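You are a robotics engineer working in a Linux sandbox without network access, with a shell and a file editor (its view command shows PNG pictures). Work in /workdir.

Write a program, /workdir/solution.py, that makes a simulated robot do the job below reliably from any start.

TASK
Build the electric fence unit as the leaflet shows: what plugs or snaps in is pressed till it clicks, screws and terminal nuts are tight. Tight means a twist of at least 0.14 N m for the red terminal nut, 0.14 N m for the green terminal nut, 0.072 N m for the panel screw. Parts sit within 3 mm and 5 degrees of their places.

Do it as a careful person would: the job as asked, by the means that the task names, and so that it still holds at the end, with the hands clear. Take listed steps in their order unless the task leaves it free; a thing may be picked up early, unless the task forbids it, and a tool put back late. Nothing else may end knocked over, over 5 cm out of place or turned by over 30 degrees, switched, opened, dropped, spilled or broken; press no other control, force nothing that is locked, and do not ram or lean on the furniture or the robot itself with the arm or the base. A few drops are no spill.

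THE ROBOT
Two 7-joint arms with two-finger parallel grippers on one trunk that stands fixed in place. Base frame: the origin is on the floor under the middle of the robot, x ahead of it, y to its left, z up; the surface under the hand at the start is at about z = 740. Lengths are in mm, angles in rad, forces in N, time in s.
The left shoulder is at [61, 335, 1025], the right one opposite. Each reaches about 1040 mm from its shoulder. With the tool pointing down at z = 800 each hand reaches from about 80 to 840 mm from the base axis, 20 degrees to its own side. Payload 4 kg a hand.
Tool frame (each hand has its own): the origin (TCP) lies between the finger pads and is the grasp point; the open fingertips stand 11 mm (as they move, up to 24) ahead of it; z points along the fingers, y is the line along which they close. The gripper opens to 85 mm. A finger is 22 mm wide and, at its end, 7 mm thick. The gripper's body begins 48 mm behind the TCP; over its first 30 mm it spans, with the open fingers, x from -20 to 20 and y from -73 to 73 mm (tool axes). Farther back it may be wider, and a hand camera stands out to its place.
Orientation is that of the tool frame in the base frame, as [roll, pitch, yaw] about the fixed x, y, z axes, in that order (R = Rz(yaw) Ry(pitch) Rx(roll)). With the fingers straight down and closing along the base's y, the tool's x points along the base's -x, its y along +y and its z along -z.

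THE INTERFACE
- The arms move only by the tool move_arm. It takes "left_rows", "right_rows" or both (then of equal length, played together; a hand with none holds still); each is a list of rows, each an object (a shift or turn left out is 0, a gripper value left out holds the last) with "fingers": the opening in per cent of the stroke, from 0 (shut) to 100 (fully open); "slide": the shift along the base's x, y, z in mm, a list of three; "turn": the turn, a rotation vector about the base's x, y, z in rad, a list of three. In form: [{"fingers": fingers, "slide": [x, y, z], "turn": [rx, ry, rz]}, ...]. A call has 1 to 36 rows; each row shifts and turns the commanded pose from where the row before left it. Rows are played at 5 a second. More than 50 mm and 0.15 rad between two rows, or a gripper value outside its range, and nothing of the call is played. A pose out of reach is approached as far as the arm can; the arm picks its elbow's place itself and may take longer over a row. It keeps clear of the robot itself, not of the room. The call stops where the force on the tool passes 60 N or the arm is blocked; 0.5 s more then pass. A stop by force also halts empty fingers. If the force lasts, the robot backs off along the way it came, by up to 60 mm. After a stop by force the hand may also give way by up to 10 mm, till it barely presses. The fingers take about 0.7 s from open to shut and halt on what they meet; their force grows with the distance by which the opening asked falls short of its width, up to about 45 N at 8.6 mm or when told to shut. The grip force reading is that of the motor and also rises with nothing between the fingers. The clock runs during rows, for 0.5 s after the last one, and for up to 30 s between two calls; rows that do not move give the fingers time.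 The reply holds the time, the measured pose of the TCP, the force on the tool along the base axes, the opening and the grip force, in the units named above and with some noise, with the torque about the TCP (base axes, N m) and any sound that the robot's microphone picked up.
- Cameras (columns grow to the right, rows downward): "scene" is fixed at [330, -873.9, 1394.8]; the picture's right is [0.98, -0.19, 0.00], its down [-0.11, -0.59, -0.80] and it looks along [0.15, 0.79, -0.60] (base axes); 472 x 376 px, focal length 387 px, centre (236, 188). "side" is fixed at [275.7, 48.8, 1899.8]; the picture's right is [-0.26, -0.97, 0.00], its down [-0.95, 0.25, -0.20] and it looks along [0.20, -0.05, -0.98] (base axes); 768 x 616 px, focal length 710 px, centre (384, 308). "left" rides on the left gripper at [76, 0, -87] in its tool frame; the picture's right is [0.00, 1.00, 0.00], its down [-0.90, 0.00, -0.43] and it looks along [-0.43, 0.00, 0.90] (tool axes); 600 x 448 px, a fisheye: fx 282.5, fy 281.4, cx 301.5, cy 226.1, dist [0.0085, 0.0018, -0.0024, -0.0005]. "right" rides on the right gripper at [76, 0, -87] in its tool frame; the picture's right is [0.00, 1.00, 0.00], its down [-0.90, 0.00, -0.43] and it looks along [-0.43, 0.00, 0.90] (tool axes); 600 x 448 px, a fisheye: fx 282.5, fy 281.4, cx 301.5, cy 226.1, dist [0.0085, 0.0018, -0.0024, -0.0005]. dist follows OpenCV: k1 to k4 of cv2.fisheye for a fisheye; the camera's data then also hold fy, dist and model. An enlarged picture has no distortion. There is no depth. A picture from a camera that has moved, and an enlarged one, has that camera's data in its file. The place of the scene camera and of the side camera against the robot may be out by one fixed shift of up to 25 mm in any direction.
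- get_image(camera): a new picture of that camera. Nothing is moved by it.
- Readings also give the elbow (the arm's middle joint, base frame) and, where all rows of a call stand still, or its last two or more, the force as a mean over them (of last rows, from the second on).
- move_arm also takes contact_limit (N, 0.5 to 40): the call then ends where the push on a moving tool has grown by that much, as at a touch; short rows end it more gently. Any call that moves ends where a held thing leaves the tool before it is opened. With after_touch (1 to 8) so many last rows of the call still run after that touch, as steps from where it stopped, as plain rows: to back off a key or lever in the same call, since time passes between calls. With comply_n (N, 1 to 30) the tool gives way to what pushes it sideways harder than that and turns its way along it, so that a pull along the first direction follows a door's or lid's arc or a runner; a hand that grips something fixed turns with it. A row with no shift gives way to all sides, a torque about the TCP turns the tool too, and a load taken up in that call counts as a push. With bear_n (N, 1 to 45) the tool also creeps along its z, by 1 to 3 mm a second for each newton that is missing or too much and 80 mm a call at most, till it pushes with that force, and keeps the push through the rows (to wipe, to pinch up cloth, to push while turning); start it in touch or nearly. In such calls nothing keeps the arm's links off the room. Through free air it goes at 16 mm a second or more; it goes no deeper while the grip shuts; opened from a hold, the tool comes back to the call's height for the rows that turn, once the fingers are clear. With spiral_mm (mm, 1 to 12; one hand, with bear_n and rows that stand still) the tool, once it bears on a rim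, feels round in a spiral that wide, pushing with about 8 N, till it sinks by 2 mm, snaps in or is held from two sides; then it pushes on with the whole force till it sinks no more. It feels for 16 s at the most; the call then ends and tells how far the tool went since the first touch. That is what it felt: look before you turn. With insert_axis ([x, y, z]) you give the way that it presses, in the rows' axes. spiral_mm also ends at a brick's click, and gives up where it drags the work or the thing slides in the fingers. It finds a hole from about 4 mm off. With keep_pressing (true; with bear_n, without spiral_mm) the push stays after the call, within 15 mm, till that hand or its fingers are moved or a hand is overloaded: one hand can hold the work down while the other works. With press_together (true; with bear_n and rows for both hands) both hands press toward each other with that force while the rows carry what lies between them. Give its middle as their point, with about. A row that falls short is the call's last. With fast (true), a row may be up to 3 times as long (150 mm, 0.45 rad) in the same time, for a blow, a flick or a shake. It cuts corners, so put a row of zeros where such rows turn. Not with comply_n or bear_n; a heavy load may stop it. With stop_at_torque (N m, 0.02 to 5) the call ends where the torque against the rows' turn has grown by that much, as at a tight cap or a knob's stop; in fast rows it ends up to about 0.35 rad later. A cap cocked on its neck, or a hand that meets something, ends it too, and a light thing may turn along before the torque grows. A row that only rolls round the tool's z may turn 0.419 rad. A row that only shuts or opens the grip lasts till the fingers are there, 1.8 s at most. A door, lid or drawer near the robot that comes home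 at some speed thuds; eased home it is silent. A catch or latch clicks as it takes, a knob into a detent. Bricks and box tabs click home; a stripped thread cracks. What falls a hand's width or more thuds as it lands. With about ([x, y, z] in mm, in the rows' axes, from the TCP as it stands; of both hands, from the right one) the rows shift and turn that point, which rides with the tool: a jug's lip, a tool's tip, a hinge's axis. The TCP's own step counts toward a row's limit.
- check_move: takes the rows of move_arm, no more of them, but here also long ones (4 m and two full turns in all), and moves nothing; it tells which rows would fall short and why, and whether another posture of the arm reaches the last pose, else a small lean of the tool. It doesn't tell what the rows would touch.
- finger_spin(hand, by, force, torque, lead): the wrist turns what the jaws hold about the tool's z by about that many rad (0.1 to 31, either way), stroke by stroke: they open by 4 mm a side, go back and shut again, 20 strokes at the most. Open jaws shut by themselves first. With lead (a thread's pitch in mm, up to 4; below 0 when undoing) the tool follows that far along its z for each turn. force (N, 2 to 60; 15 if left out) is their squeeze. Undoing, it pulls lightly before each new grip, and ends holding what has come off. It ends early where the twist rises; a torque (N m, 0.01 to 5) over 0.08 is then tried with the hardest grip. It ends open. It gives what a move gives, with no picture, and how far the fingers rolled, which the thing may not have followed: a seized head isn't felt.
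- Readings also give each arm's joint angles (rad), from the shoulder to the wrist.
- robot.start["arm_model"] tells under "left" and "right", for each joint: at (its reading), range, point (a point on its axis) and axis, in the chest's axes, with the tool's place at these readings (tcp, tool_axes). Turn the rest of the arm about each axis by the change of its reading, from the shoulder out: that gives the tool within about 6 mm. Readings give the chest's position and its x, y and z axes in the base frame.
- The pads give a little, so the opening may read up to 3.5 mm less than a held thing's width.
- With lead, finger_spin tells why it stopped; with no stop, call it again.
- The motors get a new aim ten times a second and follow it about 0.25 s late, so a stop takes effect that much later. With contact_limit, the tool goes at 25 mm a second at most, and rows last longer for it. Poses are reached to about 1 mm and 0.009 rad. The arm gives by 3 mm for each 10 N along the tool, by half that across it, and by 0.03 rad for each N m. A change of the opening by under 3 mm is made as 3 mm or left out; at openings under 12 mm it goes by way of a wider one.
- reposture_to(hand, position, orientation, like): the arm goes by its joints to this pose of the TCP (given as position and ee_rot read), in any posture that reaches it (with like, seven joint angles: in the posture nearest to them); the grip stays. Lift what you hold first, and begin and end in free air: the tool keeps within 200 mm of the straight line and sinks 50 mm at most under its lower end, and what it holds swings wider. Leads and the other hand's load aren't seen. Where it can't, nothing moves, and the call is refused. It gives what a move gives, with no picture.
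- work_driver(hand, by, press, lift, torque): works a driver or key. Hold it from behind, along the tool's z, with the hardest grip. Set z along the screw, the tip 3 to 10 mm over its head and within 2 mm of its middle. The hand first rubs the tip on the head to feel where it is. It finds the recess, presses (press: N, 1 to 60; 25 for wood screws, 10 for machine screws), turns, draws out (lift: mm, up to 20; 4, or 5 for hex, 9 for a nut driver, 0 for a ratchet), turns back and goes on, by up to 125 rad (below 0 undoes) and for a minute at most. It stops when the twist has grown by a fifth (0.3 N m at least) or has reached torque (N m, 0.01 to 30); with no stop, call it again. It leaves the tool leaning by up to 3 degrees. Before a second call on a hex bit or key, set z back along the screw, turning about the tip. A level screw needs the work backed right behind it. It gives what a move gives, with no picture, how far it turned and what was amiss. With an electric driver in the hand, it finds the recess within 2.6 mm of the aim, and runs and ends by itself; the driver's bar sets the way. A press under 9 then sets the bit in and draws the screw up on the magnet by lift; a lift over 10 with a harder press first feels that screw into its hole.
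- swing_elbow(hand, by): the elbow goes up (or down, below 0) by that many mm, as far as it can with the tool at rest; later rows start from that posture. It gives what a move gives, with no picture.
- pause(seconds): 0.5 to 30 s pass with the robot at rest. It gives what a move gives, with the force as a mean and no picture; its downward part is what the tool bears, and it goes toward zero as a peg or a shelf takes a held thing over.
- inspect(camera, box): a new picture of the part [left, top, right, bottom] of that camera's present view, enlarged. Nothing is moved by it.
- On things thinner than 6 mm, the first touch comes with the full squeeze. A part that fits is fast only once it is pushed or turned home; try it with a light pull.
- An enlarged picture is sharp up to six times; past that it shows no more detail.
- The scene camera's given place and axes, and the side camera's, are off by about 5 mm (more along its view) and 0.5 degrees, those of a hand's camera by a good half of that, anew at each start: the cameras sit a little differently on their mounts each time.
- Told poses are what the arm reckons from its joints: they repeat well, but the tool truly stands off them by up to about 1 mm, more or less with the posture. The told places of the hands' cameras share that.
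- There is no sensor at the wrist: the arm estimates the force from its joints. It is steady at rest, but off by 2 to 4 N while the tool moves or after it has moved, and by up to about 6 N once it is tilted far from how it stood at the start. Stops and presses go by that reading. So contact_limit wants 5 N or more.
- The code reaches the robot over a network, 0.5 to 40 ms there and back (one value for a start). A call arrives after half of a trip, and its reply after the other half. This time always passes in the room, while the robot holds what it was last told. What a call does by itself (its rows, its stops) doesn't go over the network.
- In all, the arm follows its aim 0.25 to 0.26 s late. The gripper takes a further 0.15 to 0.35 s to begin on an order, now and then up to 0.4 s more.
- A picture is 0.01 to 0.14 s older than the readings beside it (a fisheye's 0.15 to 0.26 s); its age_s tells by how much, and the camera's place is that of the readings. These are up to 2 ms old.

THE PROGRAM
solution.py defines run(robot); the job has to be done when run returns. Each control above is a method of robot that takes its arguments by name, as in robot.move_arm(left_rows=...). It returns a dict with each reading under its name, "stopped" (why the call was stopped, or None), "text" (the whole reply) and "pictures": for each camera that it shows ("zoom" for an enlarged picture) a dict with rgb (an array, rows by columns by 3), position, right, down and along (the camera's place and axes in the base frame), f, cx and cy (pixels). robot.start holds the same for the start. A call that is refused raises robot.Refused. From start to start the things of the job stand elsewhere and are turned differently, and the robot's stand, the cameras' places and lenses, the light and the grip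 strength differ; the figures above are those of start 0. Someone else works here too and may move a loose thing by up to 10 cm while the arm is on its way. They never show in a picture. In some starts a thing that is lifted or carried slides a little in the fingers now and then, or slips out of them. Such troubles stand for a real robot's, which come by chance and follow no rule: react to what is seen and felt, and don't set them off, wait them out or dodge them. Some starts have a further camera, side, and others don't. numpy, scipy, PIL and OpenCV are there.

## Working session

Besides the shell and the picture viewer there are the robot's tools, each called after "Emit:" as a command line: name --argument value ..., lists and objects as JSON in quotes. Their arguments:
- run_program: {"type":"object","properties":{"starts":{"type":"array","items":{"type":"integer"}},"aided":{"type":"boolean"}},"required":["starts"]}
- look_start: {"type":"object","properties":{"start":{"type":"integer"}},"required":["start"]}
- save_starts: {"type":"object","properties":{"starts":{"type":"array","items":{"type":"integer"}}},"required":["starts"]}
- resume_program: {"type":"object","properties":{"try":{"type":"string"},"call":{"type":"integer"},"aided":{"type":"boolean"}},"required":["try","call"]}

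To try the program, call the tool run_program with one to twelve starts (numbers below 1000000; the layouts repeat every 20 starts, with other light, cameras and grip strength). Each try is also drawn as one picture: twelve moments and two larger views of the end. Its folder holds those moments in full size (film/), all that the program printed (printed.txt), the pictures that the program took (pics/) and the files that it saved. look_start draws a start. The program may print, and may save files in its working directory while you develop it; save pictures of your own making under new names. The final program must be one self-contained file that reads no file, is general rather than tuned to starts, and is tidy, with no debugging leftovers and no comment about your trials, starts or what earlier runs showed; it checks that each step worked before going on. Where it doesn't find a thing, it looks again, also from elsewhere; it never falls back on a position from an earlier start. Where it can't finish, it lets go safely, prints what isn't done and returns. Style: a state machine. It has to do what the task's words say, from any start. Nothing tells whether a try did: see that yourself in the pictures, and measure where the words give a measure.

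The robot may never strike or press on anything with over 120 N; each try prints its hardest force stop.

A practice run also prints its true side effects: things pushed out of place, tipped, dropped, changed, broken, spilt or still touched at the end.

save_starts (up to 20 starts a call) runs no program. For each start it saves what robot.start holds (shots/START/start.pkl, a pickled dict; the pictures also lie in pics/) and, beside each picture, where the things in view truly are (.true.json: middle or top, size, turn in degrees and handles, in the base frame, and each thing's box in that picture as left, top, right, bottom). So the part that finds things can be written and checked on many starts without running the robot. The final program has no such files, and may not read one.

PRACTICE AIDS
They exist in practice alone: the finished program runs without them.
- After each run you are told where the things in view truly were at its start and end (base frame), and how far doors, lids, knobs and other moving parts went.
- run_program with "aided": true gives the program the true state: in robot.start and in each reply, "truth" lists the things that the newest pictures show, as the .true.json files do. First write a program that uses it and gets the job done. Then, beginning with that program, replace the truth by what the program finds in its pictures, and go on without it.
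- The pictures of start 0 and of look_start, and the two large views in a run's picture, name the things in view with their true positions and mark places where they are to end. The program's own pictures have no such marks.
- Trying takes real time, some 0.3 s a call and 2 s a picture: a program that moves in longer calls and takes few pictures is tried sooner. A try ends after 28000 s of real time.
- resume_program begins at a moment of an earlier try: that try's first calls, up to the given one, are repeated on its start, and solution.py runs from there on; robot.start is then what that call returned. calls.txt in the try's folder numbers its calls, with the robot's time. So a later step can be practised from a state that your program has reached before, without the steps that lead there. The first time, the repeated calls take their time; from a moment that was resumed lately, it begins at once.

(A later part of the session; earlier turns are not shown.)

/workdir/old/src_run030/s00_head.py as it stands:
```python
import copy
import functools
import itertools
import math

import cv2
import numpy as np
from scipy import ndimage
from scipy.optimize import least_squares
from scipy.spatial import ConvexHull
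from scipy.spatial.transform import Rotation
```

```bash
cd /workdir; cat src/s80_job.py | head -320
```

```text
# ----------------------------------------------------------------------------
# The job: a state machine. Each state is a method that returns the next one.
# ----------------------------------------------------------------------------

LOOKOUTS = ((600, 0), (600, 170), (600, -170), (480, 80), (720, 80))
CALIBRATION_VIEWS = ((290, 0.0, 0.0), (290, 1.3, 0.0), (270, -1.3, -0.1), (250, -2.7, -0.3))
SURVEY_GRID = ((-140, 60), (30, 60), (190, 60), (190, 240), (30, 240), (-140, 240), (-140, 430), (30, 430), (190, 430))
SURVEY_SHIFTS = ((0, 0), (-50, 80), (20, -50), (-90, 20))
SEARCH_GRID = ((-55, -55), (55, -55), (55, 55), (-55, 55))
MOST_SETBACKS = 12
MOST_TAKES = 12
MOST_ALIGNMENTS = 4
SNAP_FORCE = 28


class Progress:
    """How the present step has gone so far."""

    def __init__(self):
        self.setbacks = self.surveys = self.misses = self.takes = self.asides = self.alignments = self.spins = 0
        self.failed_grasps = []
        self.in_seat = self.fast = self.stalled = False
        self.turned = 0.0


class Job:
    def __init__(self, robot):
        self.robot = robot
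        self.right, self.left = self.hands = Hand(robot, "right"), Hand(robot, "left")
        self.hand = self.left
        self.bench = Bench()
        self.relief = self.bench.relief()
        self.todo = list(STEPS)
        self.progress = Progress()
        self.part = self.plan = None
        self.held = None        # the part's pose in the tool's frame
        self.offset = None      # the pose in which it is to be let go, in its seat's frame
        self.home = None        # the tool's pose that brings it there
        self.state = self.locate

    def run(self):
        while self.state is not None:
            try:
                #D note('==', self.state.__name__, self.todo[0].kind.name if self.todo else '', job=self)
                self.state = self.state()
            except (Setback, self.robot.Refused) as setback:
                print(f"{self.state.__name__}: {setback}")
                #D note('SETBACK', setback)
                self.progress.setbacks += 1
                self.state = self.recover if self.progress.setbacks < MOST_SETBACKS else self.stop

    # What the states share

    def park(self):
        place = (330, 600 * self.hand.side, TABLE + 300)
        self.hand.fly(tool_pose(place, self.hand.bearing(place) + math.pi), self.relief, STROKE)

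    def use(self, hand):
        """Makes this the working hand, with the other one out of its way."""
        if hand is not self.hand:
            self.park()
            self.hand = hand
        return hand

    def hands_in_turn(self):
        return sorted(self.hands, key=lambda hand: hand is not self.hand)

    def use_nearest(self, point):
        """Uses the hand that has a point better within its reach; the working one where they are about equal."""
        return self.use(min(self.hands, key=lambda hand: np.linalg.norm(point - hand.shoulder) - 60 * (hand is self.hand)))

    def view_housing(self, distance, twist=0.0, lean=0.0):
        hand, housing = self.hand, self.bench.housing
        hand.fly(hand.viewpoint(carry(housing, RIM * UP), distance, twist, (0, lean, 0)), self.relief, STROKE)
        return hand.look(carry(housing, rectangle(200, 270, RIM)))

    def slant_views(self, target, slants, border):
        """Pictures of the part from one side after another, at the first of these slants at which a point on it shows."""
        part, relief, taken = self.part, self.bench.relief(self.part), []
        for hand, T in (option for slant in slants for option in slant_viewpoints(self.hands_in_turn(), relief, target, slant)):
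            if all(np.linalg.norm(turn_between(T, other)) > 0.9 for other in taken):
                if self.use(hand).can_follow(hand.path(hand.pose, T, hand.yaw, hand.winding(T))):
                    hand.fly(T, self.relief, STROKE)
                    taken.append(T)
                    yield hand.look_at(part.kind.model, part.pose, border, self.bench.around(part))

    def make_out(self, view):
        """Finds how the part lies, from a view from above and two from the sides. Gives its pose and a score."""
        part, kind = self.part, self.part.kind
        part.askew = kind is PANEL or self.bench.is_over_unit(part.middle)
        if not part.askew:
            part.pose = max([(0.3, kind, part.pose), *sightings([view], [kind], True)], key=lambda one: one[0])[2]
        views = [view, *itertools.islice(self.slant_views(part.middle, (0.75, 1.05, 1.3), 15 + 10 * part.askew), 2)]
        T, score = (part.pose, 0.0) if part.askew else settle(views, kind, part.pose)
        if part.askew or (score < 0.45 and not self.progress.asides):
            found, share = disentangle(views, kind, part.pose)
            if part.askew or share > 0.5:
                T, score, part.askew = found, math.sqrt(share), True
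        #D note('  made out', 'askew' if part.askew else '', round(score, 2)); keep(self, 'slant', views, [(kind.model, T)])
        return T, score

    def find_parent(self, step, at):
        """Measures anew where a step's parent is, as the unit has some play in its fixture. The step's part is
        in the way `at` a pose. Gives the parent's pose, and a close view of the seat."""
        bench, parent = self.bench, step.parent
        T = bench.pose_of(parent)
        blockers = [(model, place) for model, place in bench.unit() if model is not parent.model]
        views = [self.hand.look(None, blockers), self.hand.look_at(step.kind.model, T @ step.seat, 25, blockers)]
        useful, model = (views[:1], EMPTY_HOUSING) if parent is HOUSING else (views, parent.model)
        useful = [view.behind([(step.kind.model, at)]) for view in useful]
        near, far = (fit_pose(useful, model, start, (2, 2, 0.5, 0.002, 0.002, 0.01))
                     for start in (T, search_pose(useful, model, T, (4, 4, 0, 0.02))))
        T, share = near if near[1] > far[1] + 0.05 else far
        #D note('  parent', (T - bench.pose_of(parent))[:3, 3], round(yaw_of(T) / DEG, 2), round(share, 2)); keep(self, 'parent', [v.behind([(step.kind.model, at)]) for v in views], [(parent.model, T)])
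        if share < 0.25:
            raise Setback(f"the {parent.name} is not seen where it should be")
        bench.housing = flat_pose(*(T @ inverse(bench.seat_of(parent)))[:2, 3], TABLE, yaw_of(T))
        return T, views[1].behind([(parent.model, T)])

    def seat_pose(self, step, parent=None):
        if step.parent is None:
            return step.seat
        return (self.bench.pose_of(step.parent) if parent is None else parent) @ step.seat

    def load(self):
        """Points of the held part, in the tool's frame."""
        return carry(self.held, self.part.kind.model.edge_points(6.0))

    def proud(self):
        """How far the tool still is over where it is to end."""
        return self.hand.position[2] - self.home[2, 3]

    def see_held(self, blockers=()):
        """Measures how the part sits in the fingers. Gives its pose, and the share of its edges that shows there."""
        hand, kind = self.hand, self.part.kind
        hand.go([], rest=1)
        view = hand.look() if kind is PANEL else hand.look_at(kind.model, hand.pose @ self.held, 10, blockers)
        T, share = fit_in_hand(view, kind, view.tool @ self.held)
        #D keep(self, 'held', [view], [(kind.model, T)])
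        if share >= 0.3 and not self.plan.grasp.rough:
            self.held = inverse(view.tool) @ T
        return T, share

    def beside_seat(self):
        """Whether the held part is seen to have gone down beside its seat. A plug that binds may drag its seat along a little."""
        step = self.plan.step
        seat, middle, slack = self.seat_pose(step), step.kind.model.middle, 8 if step.snaps else 3
        T, share = self.see_held(self.bench.unit())
        #D note('  beside', carry(T, middle) - carry(seat, middle), round(lean_of(T) / DEG, 1), round(share, 2))
        return share > 0.45 and (np.linalg.norm((carry(T, middle) - carry(seat, middle))[:2]) > slack or lean_of(T) > 8 * DEG)

    def let_go(self, T):
        """Opens the fingers, and notes the part as lying at T."""
        self.hand.grip(max(self.hand.opening, self.plan.grasp.width) + OPEN_TO_LEAVE)
        self.held = None
        self.part.pose, self.part.sure, self.part.askew = T, False, False
        self.bench.loose.append(self.part)
        self.relief = self.bench.relief()

    def touch_top(self):
        """Lowers the shut fingertips onto the part in its seat."""
        step = self.todo[0]
        top = carry(self.seat_pose(step), step.kind.model.high[2] * UP)
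        options = pushing_poses(self.hands_in_turn(), self.bench.relief(self.part), top)
        if not options:
            raise Setback(f"there is no room for the fingertips on the {step.kind.name}")
        hand, self.home = options[0]
        self.use(hand).fly(shifted(self.home, 25 * UP), self.relief, 0)
        hand.trim(self.home)
        hand.descend(shifted(self.home, -3 * UP), 20, 7)
        #D note('  top felt', round(self.proud(), 1))

    # Getting to know the table

    def locate(self):
        """Finds the housing."""
        hand, views = self.use(self.right), []
        for place in LOOKOUTS:
            hand.fly(hand.viewpoint(np.array([*place, TABLE]), 450, 0, (0, -0.2, 0)), self.relief, STROKE)
            views.append(hand.look())
            if len(views) > 1:
                T, share = find_white_box(views, EMPTY_HOUSING, (170, 240), RIM)
                #D note('housing', None if T is None else (T[:3, 3], yaw_of(T) / DEG), share); keep(self, 'locate', views, [] if T is None else [(EMPTY_HOUSING, T)])
                if share > (0.4 if place == LOOKOUTS[-1] else 0.6):
                    self.bench.housing = flat_pose(*T[:2, 3], TABLE, yaw_of(T))
                    self.relief = self.bench.relief()
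                    return self.calibrate
        print("The housing is not to be seen.")
        return self.stop

    def calibrate(self):
        """Measures, on the housing, how each camera sits on its hand."""
        change = self.progress.setbacks % 4
        for hand in self.hands:
            self.use(hand)
            views = [self.view_housing(distance + 8 * change, (twist + 0.2 * change) * hand.side, lean)
                     for distance, twist, lean in CALIBRATION_VIEWS]
            housing, mount, error = calibrate(views, self.bench.housing)
            #D note('calibrated', housing[:3, 3], yaw_of(housing) / DEG, mount[:3, 3], round(error, 2)); keep(self, 'calib', views, [(HOUSING.model, housing)])
            if error > 2:
                raise Setback(f"the {hand.name} camera's views of the housing differ by {error:.1f} mm")
            self.bench.housing, hand.mount = housing, mount
        return self.survey

    def survey(self):
        """Looks over the table on both sides of the housing, and notes all that stands there."""
        shift = SURVEY_SHIFTS[self.progress.surveys % len(SURVEY_SHIFTS)]
        self.progress.surveys += 1
        views, wide_views = [], []
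        for hand in self.hands_in_turn():
            self.use(hand)
            for x, y in np.add(SURVEY_GRID, shift):
                target = self.bench.housing[:3, 3] + (x, y * hand.side, 0)
                hand.fly(hand.viewpoint(target, 370), self.relief, STROKE)
                views.append(hand.look(box=CLEAR_VIEW))
                wide_views.append(hand.look())
        #D keep(self, 'survey', views + wide_views, None)
        self.bench.take_stock(views, wide_views, [step.kind for step in self.todo])
        self.relief = self.bench.relief()
        return self.choose

    def search(self):
        """Looks for a lost part round the place where it was last seen."""
        place = np.array([*self.part.middle[:2], TABLE])
        hand, views, count = self.use_nearest(place), [], len(self.bench.loose)
        for x, y in SEARCH_GRID:
            hand.fly(hand.viewpoint(place + (x, y, 0), 320), self.relief, STROKE)
            views.append(hand.look(box=CLEAR_VIEW))
        #D keep(self, 'search', views, None)
        self.bench.find_parts(views, [step.kind for step in self.todo if step.kind is self.part.kind], True)
        self.relief = self.bench.relief()
        return self.choose if len(self.bench.loose) > count and self.progress.misses < 2 else self.survey

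    # Taking a part

    def choose(self):
        """Picks the part for the next step."""
        if not self.todo:
            return self.stop
        step = self.todo[0]
        parts = [part for part in self.bench.loose if part.kind is step.kind]
        if parts:
            self.part = min(parts, key=lambda part: np.linalg.norm(part.middle - self.seat_pose(step)[:3, 3]))
            return self.sight
        if self.progress.surveys < len(SURVEY_SHIFTS):
            return self.survey
        print(f"No {step.kind.name} is to be seen.")
        return self.stop

    def sight(self):
        """Looks at the part from above, to be sure of its place; and from the sides, where it may have fallen over."""
        part, kind, place = self.part, self.part.kind, self.part.middle
        hand = self.use_nearest(place)
        hand.fly(hand.viewpoint(place, 200 + 0.7 * kind.size.max()), self.relief, STROKE)
        view = hand.look_at(kind.model, part.pose, 20 if part.sure else 30, self.bench.around(part))
        T, score = examine([view], kind, part.pose)
        if not part.sure or (kind.headings and 0.2 < score < 0.55):
            T, score = self.make_out(view)
        #D note('  sight', (T - part.pose)[:3, 3], round(wrap(yaw_of(T) - yaw_of(part.pose)) / DEG, 1), 'lean', round(lean_of(T) / DEG), round(score, 2)); keep(self, 'sight', [view], [(kind.model, T)])
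        if score < 0.3 + self.bench.doubt(kind, T):
            self.bench.false_leads.append((kind, place))
            self.progress.misses += 1
            raise Setback(f"the {kind.name} is not where it was thought to be")
        part.pose, part.sure, self.progress.misses = T, True, 0
        self.bench.note_slots()
        self.relief = self.bench.relief()
        return self.orient if kind is RELAY and not (part.fallen or part.askew) else self.prepare

    def orient(self):
        """Looks under the relay from the side. From above it is the same at each quarter turn, but its blade is not."""
        part, evidence = self.part, 0.0
        for view in itertools.islice(self.slant_views(carry(part.pose, 4.4 * UP), (0.38,), 8), 3):
            found, _ = fit_pose([view], RELAY.model, part.pose, (1, 1, 1, 0, 0, 0.02), 2.0)
            evidence += blade_evidence(view, found)
            #D note('  blade', round(evidence, 1)); keep(self, 'blade', [view], [(RELAY.model, found)])
            if abs(evidence) > 6:
                break
        if evidence < 0 or evidence == 0 and self.progress.takes % 2:
            part.pose = part.pose @ flat_pose(0, 0, 0, math.pi / 2)
        return self.prepare

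    def prepare(self):
        """Chooses the hand and the grasp."""
        part, progress = self.part, self.progress
        if progress.takes >= MOST_TAKES:
            print(f"The {part.kind.name} does not go to its seat.")
            return self.stop

        def dislike(hand, grasp):
            return 0.5 * (hand is not self.hand) + 2 * sum(grasp.is_like(other) for other in progress.failed_grasps)

        tumble = part.fallen and not part.askew and progress.asides > 0
        for plan in plans_for(self.hands, self.bench, part, self.todo[0], dislike, progress.setbacks > 1, tumble):
            if self.use(plan.hand).can_follow(plan.route()):
                self.plan, self.offset = plan, inverse(self.seat_pose(plan.step)) @ plan.goal
                #D note('  plan', plan.hand.name, 'direct' if plan.step.parent else f'via {plan.goal[:2, 3]} tilt {lean_of(plan.goal) / DEG:.0f}', 'rough' * plan.grasp.rough, 'cost', round(plan.cost, 1), 'grasp', round(plan.grasp.cost, 1), plan.grasp.width, 'lean', yaw_and_lean(plan.start @ plan.grasp.tool)[1] / DEG, yaw_and_lean(plan.goal @ plan.grasp.tool)[1] / DEG)
                return self.approach
            #D note('  cannot follow', plan.hand.name, round(plan.cost, 1))
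        raise Setback(f"no hand can take the {part.kind.name} to its seat")

    def approach(self):
        """Brings the open fingers over the part, looks once more, and lowers them round it."""
        hand, part, plan, kind = self.hand, self.part, self.plan, self.part.kind
        if kind is PANEL:
            view = self.view_housing(290, hand.twist(plan.goal @ plan.grasp.tool))
            T, share = fit_pose([view.behind([(PANEL.model, part.pose)])], HOUSING.model, self.bench.housing, (2, 2, 0.5, 0.002, 0.002, 0.01), 2.0)
            self.bench.housing = T if share > 0.4 else self.bench.housing
        tool = plan.start @ plan.grasp.tool
        top = carry(part.pose, kind.model.corners)[:, 2].max()
        hover = shifted(tool, (top + 30 + tip_length(plan.grasp.width) - tool[2, 3]) * UP)
        hand.fly(hover, self.relief, opening_for(tool, plan.grasp.width, OPEN_TO_TAKE))
        view = hand.look_at(kind.model, part.pose, 15, self.bench.around(part))
        shown = view.open_to(carry(part.pose, kind.model.corners)).mean()
        if shown > 0.5 and not part.askew:
            T, score = examine([view], kind, plan.start, 3.0)
            #D note('  hover', (T - plan.start)[:3, 3], round(wrap(yaw_of(T) - yaw_of(plan.start)) / DEG, 1), round(score, 2)); keep(self, 'hover', [view], [(kind.model, T)])
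            if score < 0.28:
                raise Setback(f"the {kind.name} is no longer where it was")
            plan.start = slid_to(plan.start, T, kind.model.middle)
            tool = plan.start @ plan.grasp.tool
```

```bash
cd /workdir; cat src/s80_job.py | tail -n +321
```

```text
        #D else: note('  hidden', round(shown, 2)); keep(self, 'hidden', [view], [(kind.model, plan.start)])
        hand.trim(tool)
        if not hand.descend(tool, 6) and hand.position[2] > tool[2, 3] + 2:
            self.progress.failed_grasps.append(plan.grasp)
            raise Setback(f"the fingers met something beside the {kind.name}")
        return self.take

    def take(self):
        """Shuts the fingers on the part and lifts it."""
        hand, plan, progress = self.hand, self.plan, self.progress
        if not plan.grasp.fits(hand.grip(0)):
            progress.failed_grasps.append(plan.grasp)
            raise Setback(f"the fingers shut to {hand.opening:.1f} mm on the {self.part.kind.name}")
        self.held = inverse(hand.pose) @ plan.start
        if self.part.askew and not hand.play(hand.column(hand.pose, hand.position[2], hand.position[2] + 12, 3), contact_limit=20):
            progress.failed_grasps.append(plan.grasp)
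            self.held = None
            raise Setback(f"the {self.part.kind.name} has not come up with the fingers")
        self.bench.loose.remove(self.part)
        self.relief = self.bench.relief()
        progress.takes += 1
        progress.asides += plan.grasp.rough
        progress.alignments = 0
        hand.rise(20, 8)
        return self.carry

    # Fitting it

    def carry(self):
        """Brings the part over its seat."""
        hand, step = self.hand, self.plan.step
        hover = shifted(self.seat_pose(step) @ self.offset @ inverse(self.held), (step.hover - self.offset[2, 3]) * UP)
        hand.fly(hover, self.relief, load=self.load())
        if not hand.descend(hover):
            raise Setback(f"the hand was stopped over the {step.kind.name}'s seat: {hand.reply['stopped']}")
        return self.align

    def align(self):
        """Measures how the part sits in the fingers and where its seat is, and lines the two up."""
        hand, step, kind = self.hand, self.plan.step, self.part.kind
        self.progress.alignments += 1
        T, share = self.see_held()
        if not self.plan.grasp.fits(hand.opening) or (share < 0.3 and step.entry):
            raise Setback(f"the {kind.name} is not seen in the fingers")
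        parent = None if step.parent is None or kind is PANEL else self.find_parent(step, T)[0]
        self.home = self.seat_pose(step, parent) @ self.offset @ inverse(self.held)
        hand.trim(self.home)
        return self.insert

    def insert(self):
        """Lowers the part till it touches, and presses it home. Where that has failed before, it feels for the seat."""
        hand, step, progress = self.hand, self.plan.step, self.progress
        early = self.offset[2, 3]
        drops_in, brink = early > step.let_go[0] + 1, step.entry - early
        hand.latched = False
        untouched = hand.descend(shifted(self.home, (0 if drops_in else -3) * UP), brink + 7, 7)
        #D note('  touch', round(self.proud(), 1), untouched)
        if not self.plan.grasp.fits(hand.opening):
            raise Setback(f"the {step.kind.name} has left the fingers")
        if not step.entry or (drops_in and untouched):
            return self.release
        if self.proud() > brink + 3:
            return self.withdraw

        def on_brink():
            return not hand.latched and self.proud() > max(brink - 3, 3)

        force = 18 if step.snaps else 6 if step.thread else 12
        hand.press(force)
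        #D note('  pressed', 0, round(self.proud(), 1), hand.latched, hand.position - self.home[:3, 3])
        for spiral in (2.5, 5.0)[:progress.alignments - 1]:
            if on_brink():
                hand.press(max(force, 10), spiral_mm=spiral)
                hand.press(force)
                #D note('  pressed', spiral, round(self.proud(), 1), hand.latched, hand.position - self.home[:3, 3])
        for force in (SNAP_FORCE, SNAP_FORCE + 8) if step.snaps else ():
            if not hand.latched and not on_brink():
                hand.press(force)
                #D note('  pressed', force, round(self.proud(), 1), hand.latched, hand.position - self.home[:3, 3])
        if not (step.snaps and hand.latched) and (self.proud() > 3 or (step.snaps or progress.alignments > 1) and self.beside_seat()):
            return self.withdraw
        if drops_in and self.proud() < -1:
            hand.rise(-self.proud())
        return self.release

    def withdraw(self):
        """Lifts a part that has not gone in, to line it up anew."""
        step, progress = self.plan.step, self.progress
        self.hand.rise(max(step.hover - self.offset[2, 3] - self.proud(), 5), 8)
        if progress.alignments < MOST_ALIGNMENTS:
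            return self.align
        progress.failed_grasps.append(self.plan.grasp)
        raise Setback(f"the {step.kind.name} does not go into its seat")

    def release(self):
        """Lets go and draws the fingers straight up."""
        step = self.plan.step
        self.let_go(self.seat_pose(step))
        self.progress.in_seat = step.parent is not None
        self.hand.rise(step.hover + 5, 12)
        self.progress.fast = step.snaps and self.hand.latched
        return self.secure if self.progress.in_seat else self.sight

    def secure(self):
        """Chooses what the part in its seat still needs."""
        step = self.todo[0]
        if self.progress.fast or not (step.snaps or step.thread):
            return self.verify
        return self.push if step.snaps else self.tighten

    def push(self):
        """Presses a part that has not clicked with the shut fingertips; takes it anew if it does not go home."""
        self.touch_top()
        hand, progress = self.hand, self.progress
        hand.latched = False
        for force in (SNAP_FORCE + 4, SNAP_FORCE + 14):
            if not hand.latched and self.proud() < self.todo[0].entry + 2:
                hand.press(force)
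        proud = self.proud()
        hand.rise(30, 10)
        #D note('  pushed', round(proud, 1), hand.latched)
        progress.fast = progress.in_seat = hand.latched or abs(proud) < 1.5
        if progress.fast:
            return self.verify
        self.part.pose = shifted(self.part.pose, proud * UP)
        return self.prepare

    def tighten(self):
        """Brings the hand that can stand straightest over a screw or a nut there."""
        step = self.todo[0]
        grip = step.kind.grips[0]

        def tool_over(hand, parent=None):
            point = carry(self.seat_pose(step, parent), grip.point)
            T = tool_pose(point + (tip_length(grip.width) - grip.depths[0]) * UP, hand.bearing(point) + math.pi)
            return hand.within_reach(T, point, (REACH[0], REACH[1] - 3))

        hand = self.use(min(self.hands_in_turn(), key=lambda hand: round(np.linalg.norm(yaw_and_lean(tool_over(hand))[1]) / 0.02)))
        hand.fly(shifted(tool_over(hand), 45 * UP), self.relief, grip.width + OPEN_TO_TAKE)
        self.home = tool_over(hand, self.find_parent(step, self.part.pose)[0])
        return self.straddle

    def straddle(self):
        """Shuts the fingers on the screw or the nut. A screw's head is so low that they must all but touch the panel."""
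        hand, step, progress = self.hand, self.todo[0], self.progress
        hand.trim(self.home)
        if step.kind is SCREW:
            if hand.descend(shifted(self.home, -6 * UP), 13, 6) or self.proud() > 4.5:
                raise Setback("the fingers do not reach the panel beside the screw")
            #D note('  panel felt', round(self.proud(), 1))
            hand.rise(1 if progress.turned else 4)
        elif not hand.descend(shifted(self.home, step.thread.left_after(progress.turned) * UP), 6):
            raise Setback(f"the fingers met something beside the {step.kind.name}")
        if not -3.5 < hand.grip(0) - step.kind.grips[0].width < 2.5:
            progress.in_seat = hand.opening > 2
            raise Setback(f"the fingers shut to {hand.opening:.1f} mm on the {step.kind.name}")
        if not progress.turned:
            hand.press(6)
        return self.turn

    def turn(self):
        """Runs it down its thread for a while. It is tight once it holds the twist without turning on. Where the
        fingers slip on it short of the full twist, a smaller margin over the twist required will do."""
        hand, step, progress = self.hand, self.todo[0], self.progress
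        thread = step.thread
        torque = thread.torque * np.interp(progress.turned / thread.angle, (1.1, 1.2, 1.9, 2.0), (1, 0.82, 0.82, 0.75))
        lead = 0.05 if step.kind is SCREW and progress.turned else np.clip(thread.left_after(progress.turned) / 3, 0.05, thread.pitch)
        reply = hand.spin(by=19, force=20 if torque > 0.08 else 50, torque=float(torque), lead=float(lead))
        stalled, rolled = "twist" in str(reply["stopped"]), reply["fingers rolled"]
        tight = stalled and rolled < (1.0 if progress.stalled else 0.15)
        progress.turned += max(rolled, 0.01)
        progress.stalled = stalled
        progress.spins += 1
        #D note('  spin', round(torque, 3), reply['fingers rolled'], round(progress.turned, 1), 'over home', round(self.proud(), 1), reply['stopped'])
        above = shifted(self.home, 18 * UP)
        hand.grip(step.kind.grips[0].width + OPEN_TO_TAKE)
        hand.go(hand.path(hand.pose, above, hand.yaw, hand.winding(above)))
        hand.raise_elbow()
        if tight:
            return self.gauge
        if progress.spins % 9:
            return self.straddle
        progress.turned *= stalled
        raise Setback(f"the {step.kind.name} is not yet tight")

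    def gauge(self):
        """Feels whether a screw or a nut that has come tight early is all the way down."""
        step = self.todo[0]
        if self.progress.turned < 0.7 * step.thread.angle:
            self.touch_top()
            if self.proud() > 2:
                raise Setback(f"the {step.kind.name} is stuck short of its seat")
        self.hand.rise(25)
        self.progress.fast = True
        return self.verify

    def verify(self):
        """Looks whether the part sits in its seat; from other sides too, where that is not plain."""
        hand, step, part, progress = self.hand, self.todo[0], self.part, self.progress
        model, spin = part.kind.model, 0.05 if part.kind.symmetry else 0
        for twist in (np.clip(hand.twist(hand.pose), -2.6, 2.6), 0.7, -0.7):
            if part.kind is PANEL:
                parent, view = None, self.view_housing(300, twist)
            else:
                hand.fly(hand.viewpoint(part.middle, 170 + part.kind.size.max(), twist, aside=0.42), self.relief, STROKE)
                parent, view = self.find_parent(step, part.pose)
            seat = self.seat_pose(step, parent)
            T = search_pose([view], model, seat, (5, 5, 0, spin))
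            T, share = fit_pose([view], model, T, (2, 2, 3 if part.kind.size.max() > 40 else 0.01, 0.01, 0.01, spin))
            #D note('  verify', part.kind.name, (T - seat)[:3, 3], turn_between(seat, T) / DEG, round(share, 2)); keep(self, 'verify', [view], [(model, T)])
            if share > 0.35 if progress.fast else share > 0.55 and np.linalg.norm((T - seat)[:3, 3]) < 3.2:
                self.bench.loose.remove(part)
                self.bench.fitted.append((part.kind, self.bench.seat_of(step.parent) @ step.seat))
                self.todo.pop(0)
                self.progress = Progress()
                return self.choose
        progress.in_seat = progress.fast = False
        if share < 0.45:
            raise Setback(f"the {part.kind.name} is not seen in its seat")
        part.pose = T
        return self.prepare

    # When things go wrong

    def recover(self):
        """Gets the hand free and clear, and goes back to what is known."""
        hand, part = self.hand, self.part
        if any(hand.mount is NOMINAL_MOUNT for hand in self.hands):
            return self.locate
        hand.play([], rest=4)
        if self.held is not None and hand.opening > 2:
            return self.put_back
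        if self.held is not None:
            self.let_go(hand.pose @ self.held)
        elif self.plan is not None and hand.opening < self.plan.grasp.width + 3:
            hand.grip(self.plan.grasp.width + OPEN_TO_LEAVE)
        if hand.position[2] < TABLE + 200:
            hand.back_off(50)
        if self.progress.in_seat:
            return self.secure
        if part not in self.bench.loose:
            return self.survey
        if part.kind is PANEL and not part.sure and not self.progress.misses:
            part.pose = shifted(part.pose, (TABLE + 40 - part.pose[2, 3]) * UP)
            return self.sight
        self.bench.loose.remove(part)
        return self.search

    def put_back(self):
        """Sets the held part down where it came from."""
        hand, plan = self.hand, self.plan
        goal = plan.start @ plan.grasp.tool
        hand.fly(shifted(goal, 25 * UP), self.relief, load=self.load())
        hand.trim(goal)
        hand.descend(shifted(goal, -2 * UP), 15, 7)
        self.let_go(plan.start)
        hand.rise(30, 12)
        return self.sight

    def stop(self):
        """Sets down what is still held, takes the hands clear, and says what is not done."""
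        hand = self.hand
        try:
            if self.held is not None:
                hand.descend(shifted(hand.pose, (TABLE + 15 - hand.position[2]) * UP))
                self.let_go(hand.pose @ self.held)
            self.park()
        except (Setback, self.robot.Refused) as setback:
            print(f"stop: {setback}")
        if self.todo:
            print("Not fitted: " + ", ".join(step.kind.name for step in self.todo) + ".")
        else:
            print("The fence unit is built.")


def run(robot):
    Job(robot).run()
```

```bash
cd /workdir; cat src/s00_head.py src/s25_kit.py src/s40_arm.py
```

```text
import copy
import functools
import itertools
import math
import re

import cv2
import numpy as np
from scipy import ndimage
from scipy.optimize import least_squares
from scipy.spatial import ConvexHull
from scipy.spatial.transform import Rotation
class Grip:
    """A way to hold a part: the heading of the closing line, the width between the pads, the point
    that they must cover, and how far past that point the fingertips may reach, the best first."""

    def __init__(self, heading, width, height, depths, at=(0, 0)):
        self.heading, self.width, self.depths = heading, width, depths
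        self.point = (*at, height)


def tipped(model, heading, tilt, T=np.eye(4)):
    """The pose of a model that is tipped from T towards a heading, and touches the table."""
    T = pose(turn=tilt * np.array([-math.sin(heading), math.cos(heading), 0])) @ T
    return shifted(T, (TABLE - carry(T, model.corners)[:, 2].min()) * UP)


def fallen_poses(model, headings):
    """The poses in which a model may lie on the table, tipped over towards these headings; the most upright first."""
    centre = np.average([solid.corners.mean(0) for solid in model.solids], 0, [solid.volume for solid in model.solids])
    poses = {}
    for heading in headings:
        plane = np.array([(math.cos(heading), math.sin(heading), 0), UP])
        hull = ConvexHull(model.corners @ plane.T)
        for (a, b), (outward, upward, _) in zip(hull.points[hull.simplices], hull.equations):
            tilt, length = abs(math.atan2(outward, -upward)), np.linalg.norm(b - a)
            if tilt > 0.5 and length > 3.5 and -1.5 < (plane @ centre - a) @ (b - a) / length < length + 1.5:
                poses[round(tilt / 0.26), heading * (tilt < 3)] = tipped(model, heading, tilt)
    return sorted(poses.values(), key=lean_of)


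class Kind:
    """A kind of part. `symmetry` is how often it is the same in a full turn; 0 for a round one. `waist` is the
    height at which to hold it once it has fallen over, and `stand` how high over the table it stands before that."""

    def __init__(self, name, model, symmetry, grips=(), waist=None, stand=0.0):
        self.name, self.model, self.symmetry, self.grips, self.waist, self.stand = name, model, symmetry, grips, waist, stand
        self.colours = sorted({solid.colour for solid in model.solids} - {"any"})
        self.size = model.high - model.low
        self.turns = [flat_pose(0, 0, 0, yaw) for yaw in np.linspace(0, 2 * math.pi, symmetry or 24, endpoint=False)]
        self.headings = () if waist is None else (X, Y) if symmetry else (X,)
        self.rests = [flat_pose(0, 0, TABLE + stand), *fallen_poses(model, self.headings)]

    def attitudes(self):
        """Poses that cover all the ways in which a part may lie askew. One that is too flat to fall over only slants."""
        if not self.headings:
            return [tipped(self.model, k * math.pi / 3, 0.25 * (k > 0)) for k in range(7)]
        return [tipped(self.model, heading, k * math.pi / 8) for heading in self.headings for k in range(9) if k % 8 or heading == X]

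    def yaws(self, T, step):
        """The turns about the upright, `step` apart, that make a difference to a part that rests like T."""
        symmetry = self.symmetry if abs(T[2, 2]) > 0.99 else 1
        return np.arange(0, 2 * math.pi / symmetry - 0.01, step) if symmetry else (0.0,)


X, Y = 0.0, math.pi / 2
HOUSING = Kind("housing", housing_model(), 1)
TRANSFORMER = Kind("transformer", block_model(44, 50, 52.7, 3, "red", 16.5, 29.8, [box(44.1, 17.6, 0, 53.9, "black")]), 2,
                   [Grip(X, 44, 45, (8, 5, 2)), Grip(Y, 50, 45, (8, 5, 2))], 27)
CAPACITOR = Kind("capacitor", block_model(30, 54, 48, 3.6, "blue", 17.8, 27), 2,
                 [Grip(X, 30, 41, (7, 4, 1.5)), Grip(Y, 54, 41, (7, 4, 1.5))], 24)
BATTERY = Kind("battery", block_model(38, 70, 54, 6, "green", 23, 31.2), 2,
               [Grip(X, 38, 44, (7, 4, 1.5)), Grip(Y, 70, 44, (7, 4, 1.5))], 27)
BOARD = Kind("board", board_model(), 1, [Grip(X, 28, 24, (7, 4), (0, 2.9))])
SIREN = Kind("siren", siren_model(), 0, [Grip(X, 41.8, 30, (5, 3, 1.5))], 18)
RELAY = Kind("relay", relay_model(), 2, [Grip(X, 22, 22, (7, 3)), Grip(Y, 22, 22, (7, 3))], 18)
RED_FUSE = Kind("red fuse", fuse_model("red"), 2, [Grip(X, 19, 16, (5, 2.5))], 18, RACK_SLOT)
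YELLOW_FUSE = Kind("yellow fuse", fuse_model("yellow"), 2, [Grip(X, 19, 16, (5, 2.5))], 18, RACK_SLOT)
PANEL = Kind("panel", panel_model(), 1, [Grip(X, 16, 47, (12,))])
SCREW = Kind("screw", screw_model(), 0, [Grip(X, 9, 13.2, (2.7,))], 13.2)
ROCKER_GRIPS = [Grip(X, 24, 16.5, (2.7, 1.8)), Grip(Y, 18, 16.5, (2.7, 1.8))]
RED_ROCKER = Kind("red rocker", rocker_model("red"), 2, ROCKER_GRIPS, 15.4)
BLACK_ROCKER = Kind("black rocker", rocker_model("black"), 2, ROCKER_GRIPS, 15.4)
KNOB = Kind("knob", knob_model(), 0, [Grip(X, 22.2, 11, (6, 3))], 9)
LAMP = Kind("lamp", lamp_model(), 0, [Grip(X, 15, 20, (4, 2))], 13)
DISPLAY = Kind("display", display_model(), 2, [Grip(X, 28, 17, (4, 2.5, 1)), Grip(Y, 50, 17, (4, 2.5, 1))], 15)
RED_NUT = Kind("red nut", nut_model("red"), 0, [Grip(X, 25.8, 14, (6, 3))], 12)
GREEN_NUT = Kind("green nut", nut_model("green"), 0, [Grip(X, 25.8, 14, (6, 3))], 12)


class Thread:
    """A thread's pitch, its length from the first touch to tight, and the twist to tighten it to."""

    def __init__(self, pitch, length, torque):
        self.pitch, self.length, self.torque = pitch, length, torque
        self.angle = 2 * math.pi * length / pitch

    def left_after(self, angle):
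        return self.length * max(1 - angle / self.angle, 0)


class Step:
    """A part and its seat on its parent, where it rests, snaps in or is screwed on. The heights count from the seat:
    where it may first touch (`entry`), where it is lined up (`hover`), where it may be let go. `steepest` is how
    many degrees the tool may lean there. In a `narrow` seat the knuckles may brush the wall as they open."""

    def __init__(self, kind, parent, seat, entry, hover, let_go=(0,), steepest=32, narrow=False, snaps=False, thread=None):
        self.kind, self.parent, self.seat, self.narrow = kind, parent, seat, narrow
        self.entry, self.hover, self.steepest, self.snaps, self.thread = entry, hover, steepest, snaps, thread
        self.let_go = (thread.length, thread.length + 3) if thread else let_go


SOCKET = SOCKET_TOP - 7
STEPS = (
    Step(TRANSFORMER, HOUSING, flat_pose(40, -72, FLOOR), 13, 85, (0, 5)),
    Step(CAPACITOR, HOUSING, flat_pose(40, -5, FLOOR), 13, 85, (0, 5)),
    Step(BATTERY, HOUSING, flat_pose(40, 68, FLOOR), 13, 85, (0, 5)),
    Step(BOARD, HOUSING, flat_pose(-40, 35, BOARD_SEAT), 6, 67),
    Step(SIREN, HOUSING, flat_pose(-40, -68, FLOOR), 13, 85, (0, 6)),
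    Step(RELAY, BOARD, flat_pose(0, 33.9, SOCKET), 7, 35, steepest=15, snaps=True),
    Step(RED_FUSE, BOARD, flat_pose(0, -22, SOCKET), 7, 35, narrow=True, snaps=True),
    Step(YELLOW_FUSE, BOARD, flat_pose(0, -43, SOCKET), 7, 35, narrow=True, snaps=True),
    Step(PANEL, HOUSING, flat_pose(0, 0, RIM + 3 - PANEL_TOP), 15, 33),
    *(Step(SCREW, PANEL, flat_pose(*at, PANEL_TOP - 12), 12, 30, steepest=48, thread=Thread(0.8, 5.2, 0.105)) for at in POSTS),
    *(Step(BLACK_ROCKER if k else RED_ROCKER, PANEL, flat_pose(*at, PANEL_TOP - 13), 13, 30, (0, 1.5, 3), 15, snaps=True)
      for k, at in enumerate(ROCKER_HOLES)),
    Step(KNOB, PANEL, flat_pose(-52, -46, PANEL_TOP + 2.5), 18, 33, steepest=15, snaps=True),
    Step(LAMP, PANEL, flat_pose(-52, -94, PANEL_TOP - 11), 11, 28, steepest=15, snaps=True),
    Step(DISPLAY, PANEL, flat_pose(52, 62, PANEL_TOP - 12), 12, 30, steepest=15, snaps=True),
    *(Step(kind, PANEL, flat_pose(*STUDS[colour], PANEL_TOP + 5.3), 15, 31, thread=Thread(1.0, 5.7, 0.3))
      for kind, colour in ((RED_NUT, "red"), (GREEN_NUT, "green"))),
)
# ----------------------------------------------------------------------------
# The arms
# ----------------------------------------------------------------------------

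POINTING_DOWN = pose(turn=(0, math.pi, 0))
WRIST_LENGTH = 309.5
UPPER_ARM, FOREARM = 420.6, 315.0
HIGHEST_ELBOW = (50.0, 417.6)
REACH = (262.0, 724.0)
STROKE = 85.0
CAMERA_PITCH = 0.445
NOMINAL_MOUNT = np.array([[0, -math.cos(CAMERA_PITCH), -math.sin(CAMERA_PITCH), 76.0],
                          [1, 0, 0, 0],
                          [0, -math.sin(CAMERA_PITCH), math.cos(CAMERA_PITCH), -87.5],
                          [0, 0, 0, 1]])
CLEAR_VIEW = (158, 4, 442, 288)


class Setback(Exception):
    """Something did not go as it should; the message says what."""


def tool_pose(position, yaw=0.0, lean=(0, 0, 0)):
    """The tool pointing down, turned by yaw (0: camera towards the robot), then leant."""
    return pose(position, lean) @ pose(turn=(0, 0, yaw)) @ POINTING_DOWN


def yaw_and_lean(T):
    """Inverse of tool_pose for the tool's orientation."""
    axis = np.array([T[1, 2], -T[0, 2], 0])
    lean = unit(axis) * math.atan2(np.linalg.norm(axis), -T[2, 2])
    return yaw_of(pose(turn=-lean) @ T @ POINTING_DOWN), lean


class Hand:
    """One arm with its gripper and camera: its last readings, and moves to absolute poses.
    `latched` tells whether the last sound at its work was that of a catch taking, not of one coming loose."""

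    def __init__(self, robot, name):
        self.robot, self.name = robot, name
        self.side = 1 if name == "left" else -1
        self.shoulder = np.array(robot.start["chest position"]) + robot.start["arm_model"][name]["point"][1]
        self.fisheye = Lens(robot.get_image(camera=name)["pictures"][name])
        self.mount = NOMINAL_MOUNT
        self.table_rgb = TABLE_RGB
        self.latched = False
        self.tangled = False
        self.read(robot.start)

    def read(self, reply):
        self.reply = reply
        self.pose = pose(reply[self.name + "_position"], Rotation.from_euler("xyz", reply[self.name + "_ee_rot"]).as_rotvec())
        self.force = np.array(reply[self.name + "_force"], float)
        self.opening = float(reply[self.name + "_grip_width"])
        self.elbow = np.array(reply[self.name + "_elbow"], float)
        joints = reply[self.name + "_joint angles"]
        self.tangled |= np.abs(joints[:5:2]).max() > 2.3 or joints[1] < -0.3 or "at its end" in reply.get("text", "")
        forearm = self.position - WRIST_LENGTH * self.pose[:3, 2] - self.elbow
        wound = math.atan2(forearm[1], forearm[0]) + self.side * (math.pi - joints[6])
        self.yaw = wound + wrap(yaw_and_lean(self.pose)[0] - wound)
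        for sound in re.findall("snap|click|pop", str(reply.get("heard"))):
            self.latched = sound != "pop"
        #D trace(self, reply)
        return reply

    @property
    def position(self):
        return self.pose[:3, 3].copy()

    def stretch(self, T):
        """Distance from the shoulder to the wrist when the tool is at T. It counts for less where the
        upper arm would stand nearly upright, as the shoulder's joints wind up there."""
        x, y, z = T[:3, 3] - WRIST_LENGTH * T[:3, 2] - self.shoulder
        room = math.dist((math.hypot(x, y), z), HIGHEST_ELBOW) - FOREARM
        return min(math.hypot(x, y, z), REACH[0] + 4 * room)

    def bearing(self, position):
        return math.atan2(position[1] - self.shoulder[1], position[0] - self.shoulder[0])

    def twist(self, T):
        """How far the last joint is from the middle of its range when the tool is at T."""
        return wrap(yaw_and_lean(T)[0] - self.bearing(T[:3, 3] - WRIST_LENGTH * T[:3, 2]) - math.pi)

    def winding(self, T):
        """T's yaw, counted so that the wrist stays within its range."""
        return self.bearing(T[:3, 3] - WRIST_LENGTH * T[:3, 2]) + self.side * math.pi + self.twist(T)

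    def can_take(self, T):
        """Whether the arm, with its elbow up, can hold the tool at T."""
        wrist = T[:3, 3] - WRIST_LENGTH * T[:3, 2] - self.shoulder
        length = np.linalg.norm(wrist)
        if not REACH[0] - 1 < self.stretch(T) < REACH[1] + 1:
            return False
        slope = math.asin(wrist[2] / length) - math.acos((FOREARM ** 2 + length ** 2 - UPPER_ARM ** 2) / (2 * FOREARM * length))
        forearm = math.cos(slope) * unit(wrist * (1, 1, 0)) + math.sin(slope) * UP
        return forearm @ T[:3, 2] > math.cos(1.9) and abs(self.twist(T)) < 2.85

    def within_reach(self, T, pivot=None, reach=REACH):
        """T, leant about a pivot (or its TCP) as far as it takes to bring the wrist within reach."""
        limit = np.clip(self.stretch(T), *reach)
        way = np.sign(self.stretch(T) - limit)
        if way == 0:
            return T
        pivot = T[:3, 3] if pivot is None else pivot
        axis = way * np.cross(unit((pivot - self.shoulder) * (1, 1, 0)), UP)
        low, high = 0.0, 1.0
        for _ in range(11):
            middle = (low + high) / 2
            beyond = way * (self.stretch(turned_about(T, pivot, middle * axis)) - limit) > 0
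            low, high = (middle, high) if beyond else (low, middle)
        return turned_about(T, pivot, high * axis)

    def path(self, start, goal, start_yaw=None, goal_yaw=None, step=45.0):
        """Poses along a straight line, with the yaw and the lean changing evenly; the shortest turn by default."""
        (yaw0, lean0), (yaw1, lean1) = yaw_and_lean(start), yaw_and_lean(goal)
        yaw0, yaw1 = (yaw0, yaw0 + wrap(yaw1 - yaw0)) if start_yaw is None else (start_yaw, goal_yaw)
        shift = goal[:3, 3] - start[:3, 3]
        stretches = (*REACH, self.stretch(start), self.stretch(goal))
        reach = (min(stretches) - 0.5, max(stretches) + 0.5)
        count = max(1, math.ceil(max(np.linalg.norm(shift) / step, abs(yaw1 - yaw0) / 0.135, np.linalg.norm(lean1 - lean0) / 0.135)))
        while True:
            poses = [self.within_reach(tool_pose(start[:3, 3] + s * shift, yaw0 + s * (yaw1 - yaw0), lean0 + s * (lean1 - lean0)),
                                       reach=reach) for s in np.arange(1, count + 1) / count]
            if max(np.linalg.norm(turn_between(a, b)) for a, b in zip([start] + poses, poses)) < 0.147:
                return poses
            count += 1 + count // 6

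    def rows(self, poses):
        chain = [self.pose, *poses]
        return [{"slide": (b - a)[:3, 3].tolist(), "turn": turn_between(a, b).tolist()} for a, b in zip(chain, chain[1:])]

    def can_follow(self, poses):
        some = poses[::-1][::len(poses) // 36 + 1][::-1]
        return "fall short" not in self.robot.check_move(**{self.name + "_rows": self.rows(some)})["text"]

    def play(self, poses, opening=None, rest=0, **options):
        """Plays one row for each pose, then `rest` still rows. True where nothing cut them short."""
        rows = self.rows(poses) + [{"slide": [0, 0, 0]} for _ in range(rest)]
        if opening is not None:
            rows[0]["fingers"] = float(np.clip(100 * opening / STROKE, 0, 100))
        for first in range(0, len(rows), 36):
            reply = self.read(self.robot.move_arm(**{self.name + "_rows": rows[first:first + 36]}, **options))
            if reply["stopped"] or "out of reach" in reply["text"]:
                return False
        return True

    def go(self, poses, opening=None, **options):
        """Plays poses that must all be reached."""
        if not self.play(poses, opening, **options):
            raise Setback(f"the {self.name} hand was stopped: {self.reply['stopped'] or 'out of reach'}")

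    def column(self, T, start, end, step):
        """Poses straight over T, from one height of the TCP (left out) to another."""
        heights = np.linspace(start, end, math.ceil(abs(end - start) / step) + 1)[1:]
        reach = (min(REACH[0], self.stretch(T)) - 3, max(REACH[1], self.stretch(T)) + 3)
        return [self.within_reach(shifted(T, (z - T[2, 3]) * UP), reach=reach) for z in heights]

    def rise(self, by, step=20.0):
        self.go(self.column(self.pose, self.position[2], self.position[2] + by, step))

    def back_off(self, by):
        """Rises as far as it can, and makes room with the elbow where a joint is at its end."""
        top = self.position[2] + by
        for _ in range(3):
            if self.position[2] > top - 2 or self.play(self.column(self.pose, self.position[2], top, 12)):
                return
            self.raise_elbow()

    def descend(self, goal, slow=0.0, limit=9.0):
        """Goes straight down to a pose, gently over the last `slow` mm. False where it touches something first."""
        top = self.position[2]
        near = min(goal[2, 3] + slow, top)
        poses = self.column(goal, top, near, 5.0) + self.column(goal, near, goal[2, 3], 1.5)
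        return top < goal[2, 3] + 0.5 or self.play(poses, contact_limit=limit)

    def fly(self, goal, relief, opening=None, load=None):
        """Goes to a pose, or as near over it as is clear of the things on the table; first up, if need be.
        `load` are points of what the hand holds, in the tool's frame."""
        if self.tangled:
            self.unwind()
        widths = {round(self.opening), round(self.opening if opening is None else opening)}
        points = np.vstack([gripper_points(width)[0][::2] for width in widths] + ([] if load is None else [load]))

        def raised(T, level):
            return self.within_reach(shifted(T, max(level - T[2, 3], 0) * UP))

        def across(start, level, step):
            end = raised(goal, level)
            return self.path(start, end, self.yaw, self.winding(end), step)

        level = min(self.position[2], goal[2, 3])
        while level < TABLE + 400:
            start = raised(self.pose, level)
            lack = 10 + max(relief.over(carry(T, points), 12) for T in [start, *across(start, level, 15)])
            if lack <= 0:
                break
            level += max(lack, 5)
        if level > self.position[2] + 1:
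            self.rise(level - self.position[2], 30 if load is None else 18)
        self.go(across(self.pose, level, 45 if load is None else 30), opening, rest=2)

    def unwind(self):
        """Goes up into free air, and there into a posture in which each joint has room."""
        height = TABLE + 350
        self.back_off(height - self.position[2])
        if self.position[2] > TABLE + 250:
            self.read(self.robot.reposture_to(hand=self.name, position=[480, self.shoulder[1], height],
                                              orientation=[math.pi, 0, 0], like=[0, 0.25, 0, 1.45, 0, 1.45, 0]))
        self.tangled = False

    def press(self, force, **options):
        """Pushes straight down with this force."""
        self.play([], rest=6, bear_n=force, insert_axis=[0, 0, -1], **options)

    def spin(self, **options):
        return self.read(self.robot.finger_spin(hand=self.name, **options))

    def raise_elbow(self):
        self.read(self.robot.swing_elbow(hand=self.name, by=300))

    def trim(self, goal):
        """Brings the tool exactly over a pose nearby. The arm leaves out tiny steps, so it goes by a detour."""
        goal = self.within_reach(shifted(goal, max(self.position[2] - goal[2, 3], 0) * UP), reach=(REACH[0] - 3, REACH[1] + 3))
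        for _ in range(3):
            miss, turn = goal[:3, 3] - self.position, np.linalg.norm(turn_between(self.pose, goal))
            if np.linalg.norm(miss[:2]) < 0.7 and abs(miss[2]) < 1.5 and turn < 0.3 * DEG:
                return
            detour = turned_about(goal, goal[:3, 3], UP * (1.2 * DEG if turn > 0.15 * DEG else 0))
            self.go(self.path(self.pose, shifted(detour, (0, 1.5, 3)), step=15) + [goal], rest=2)

    def grip(self, opening):
        self.play([], opening, rest=1)
        return self.opening

    def look(self, points=None, blockers=(), box=None):
        """A picture; enlarged to a box, or to just hold `points`, if given. The arm must be at rest."""
        if points is not None:
            uv = self.fisheye.project(carry(inverse(self.pose @ self.mount), points))
            low, high = (np.clip(bound, 40, self.fisheye.size - 40) for bound in (uv.min(0), uv.max(0)))
            half = np.maximum((high - low) / 2, 40)
            box = (*np.maximum((low + high) / 2 - half, 0), *np.minimum((low + high) / 2 + half, self.fisheye.size))
        if box is None:
            picture = self.robot.get_image(camera=self.name)["pictures"][self.name]
        else:
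            picture = self.robot.inspect(camera=self.name, box=[int(v) for v in box])["pictures"]["zoom"]
        axes = np.stack([picture["right"], picture["down"], picture["along"]], 1)
        tool = pose(self.position, Rotation.from_matrix(axes @ NOMINAL_MOUNT[:3, :3].T).as_rotvec())
        table_rgb = table_colour(np.asarray(picture["rgb"]))
        self.table_rgb = self.table_rgb if table_rgb is None else table_rgb
        fingers = (gripper_model(round(self.opening), False), tool)
        return View(picture, tool @ self.mount, [*blockers, fingers], self.table_rgb, tool)

    def look_at(self, model, T, border, blockers=()):
        """An enlarged picture of a model at a pose, with a border round it."""
        corners = itertools.product(*zip(model.low - (border, border, 0), model.high + (border, border, 0)))
        return self.look(carry(T, list(corners)), blockers)

    def viewpoint(self, target, distance, twist=0.0, lean=(0, 0, 0), aside=0.16):
        """The tool's pose from which the camera has `target` in the middle of its clear view."""
        T = tool_pose((0, 0, 0), self.bearing(target) + math.pi + twist, lean)
        sight = carry(T, NOMINAL_MOUNT[:3, 3] + distance * unit((-aside, 0, 1)))
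        return self.within_reach(shifted(T, target - sight), np.asarray(target, float), (REACH[0] + 20, REACH[1] - 10))
```

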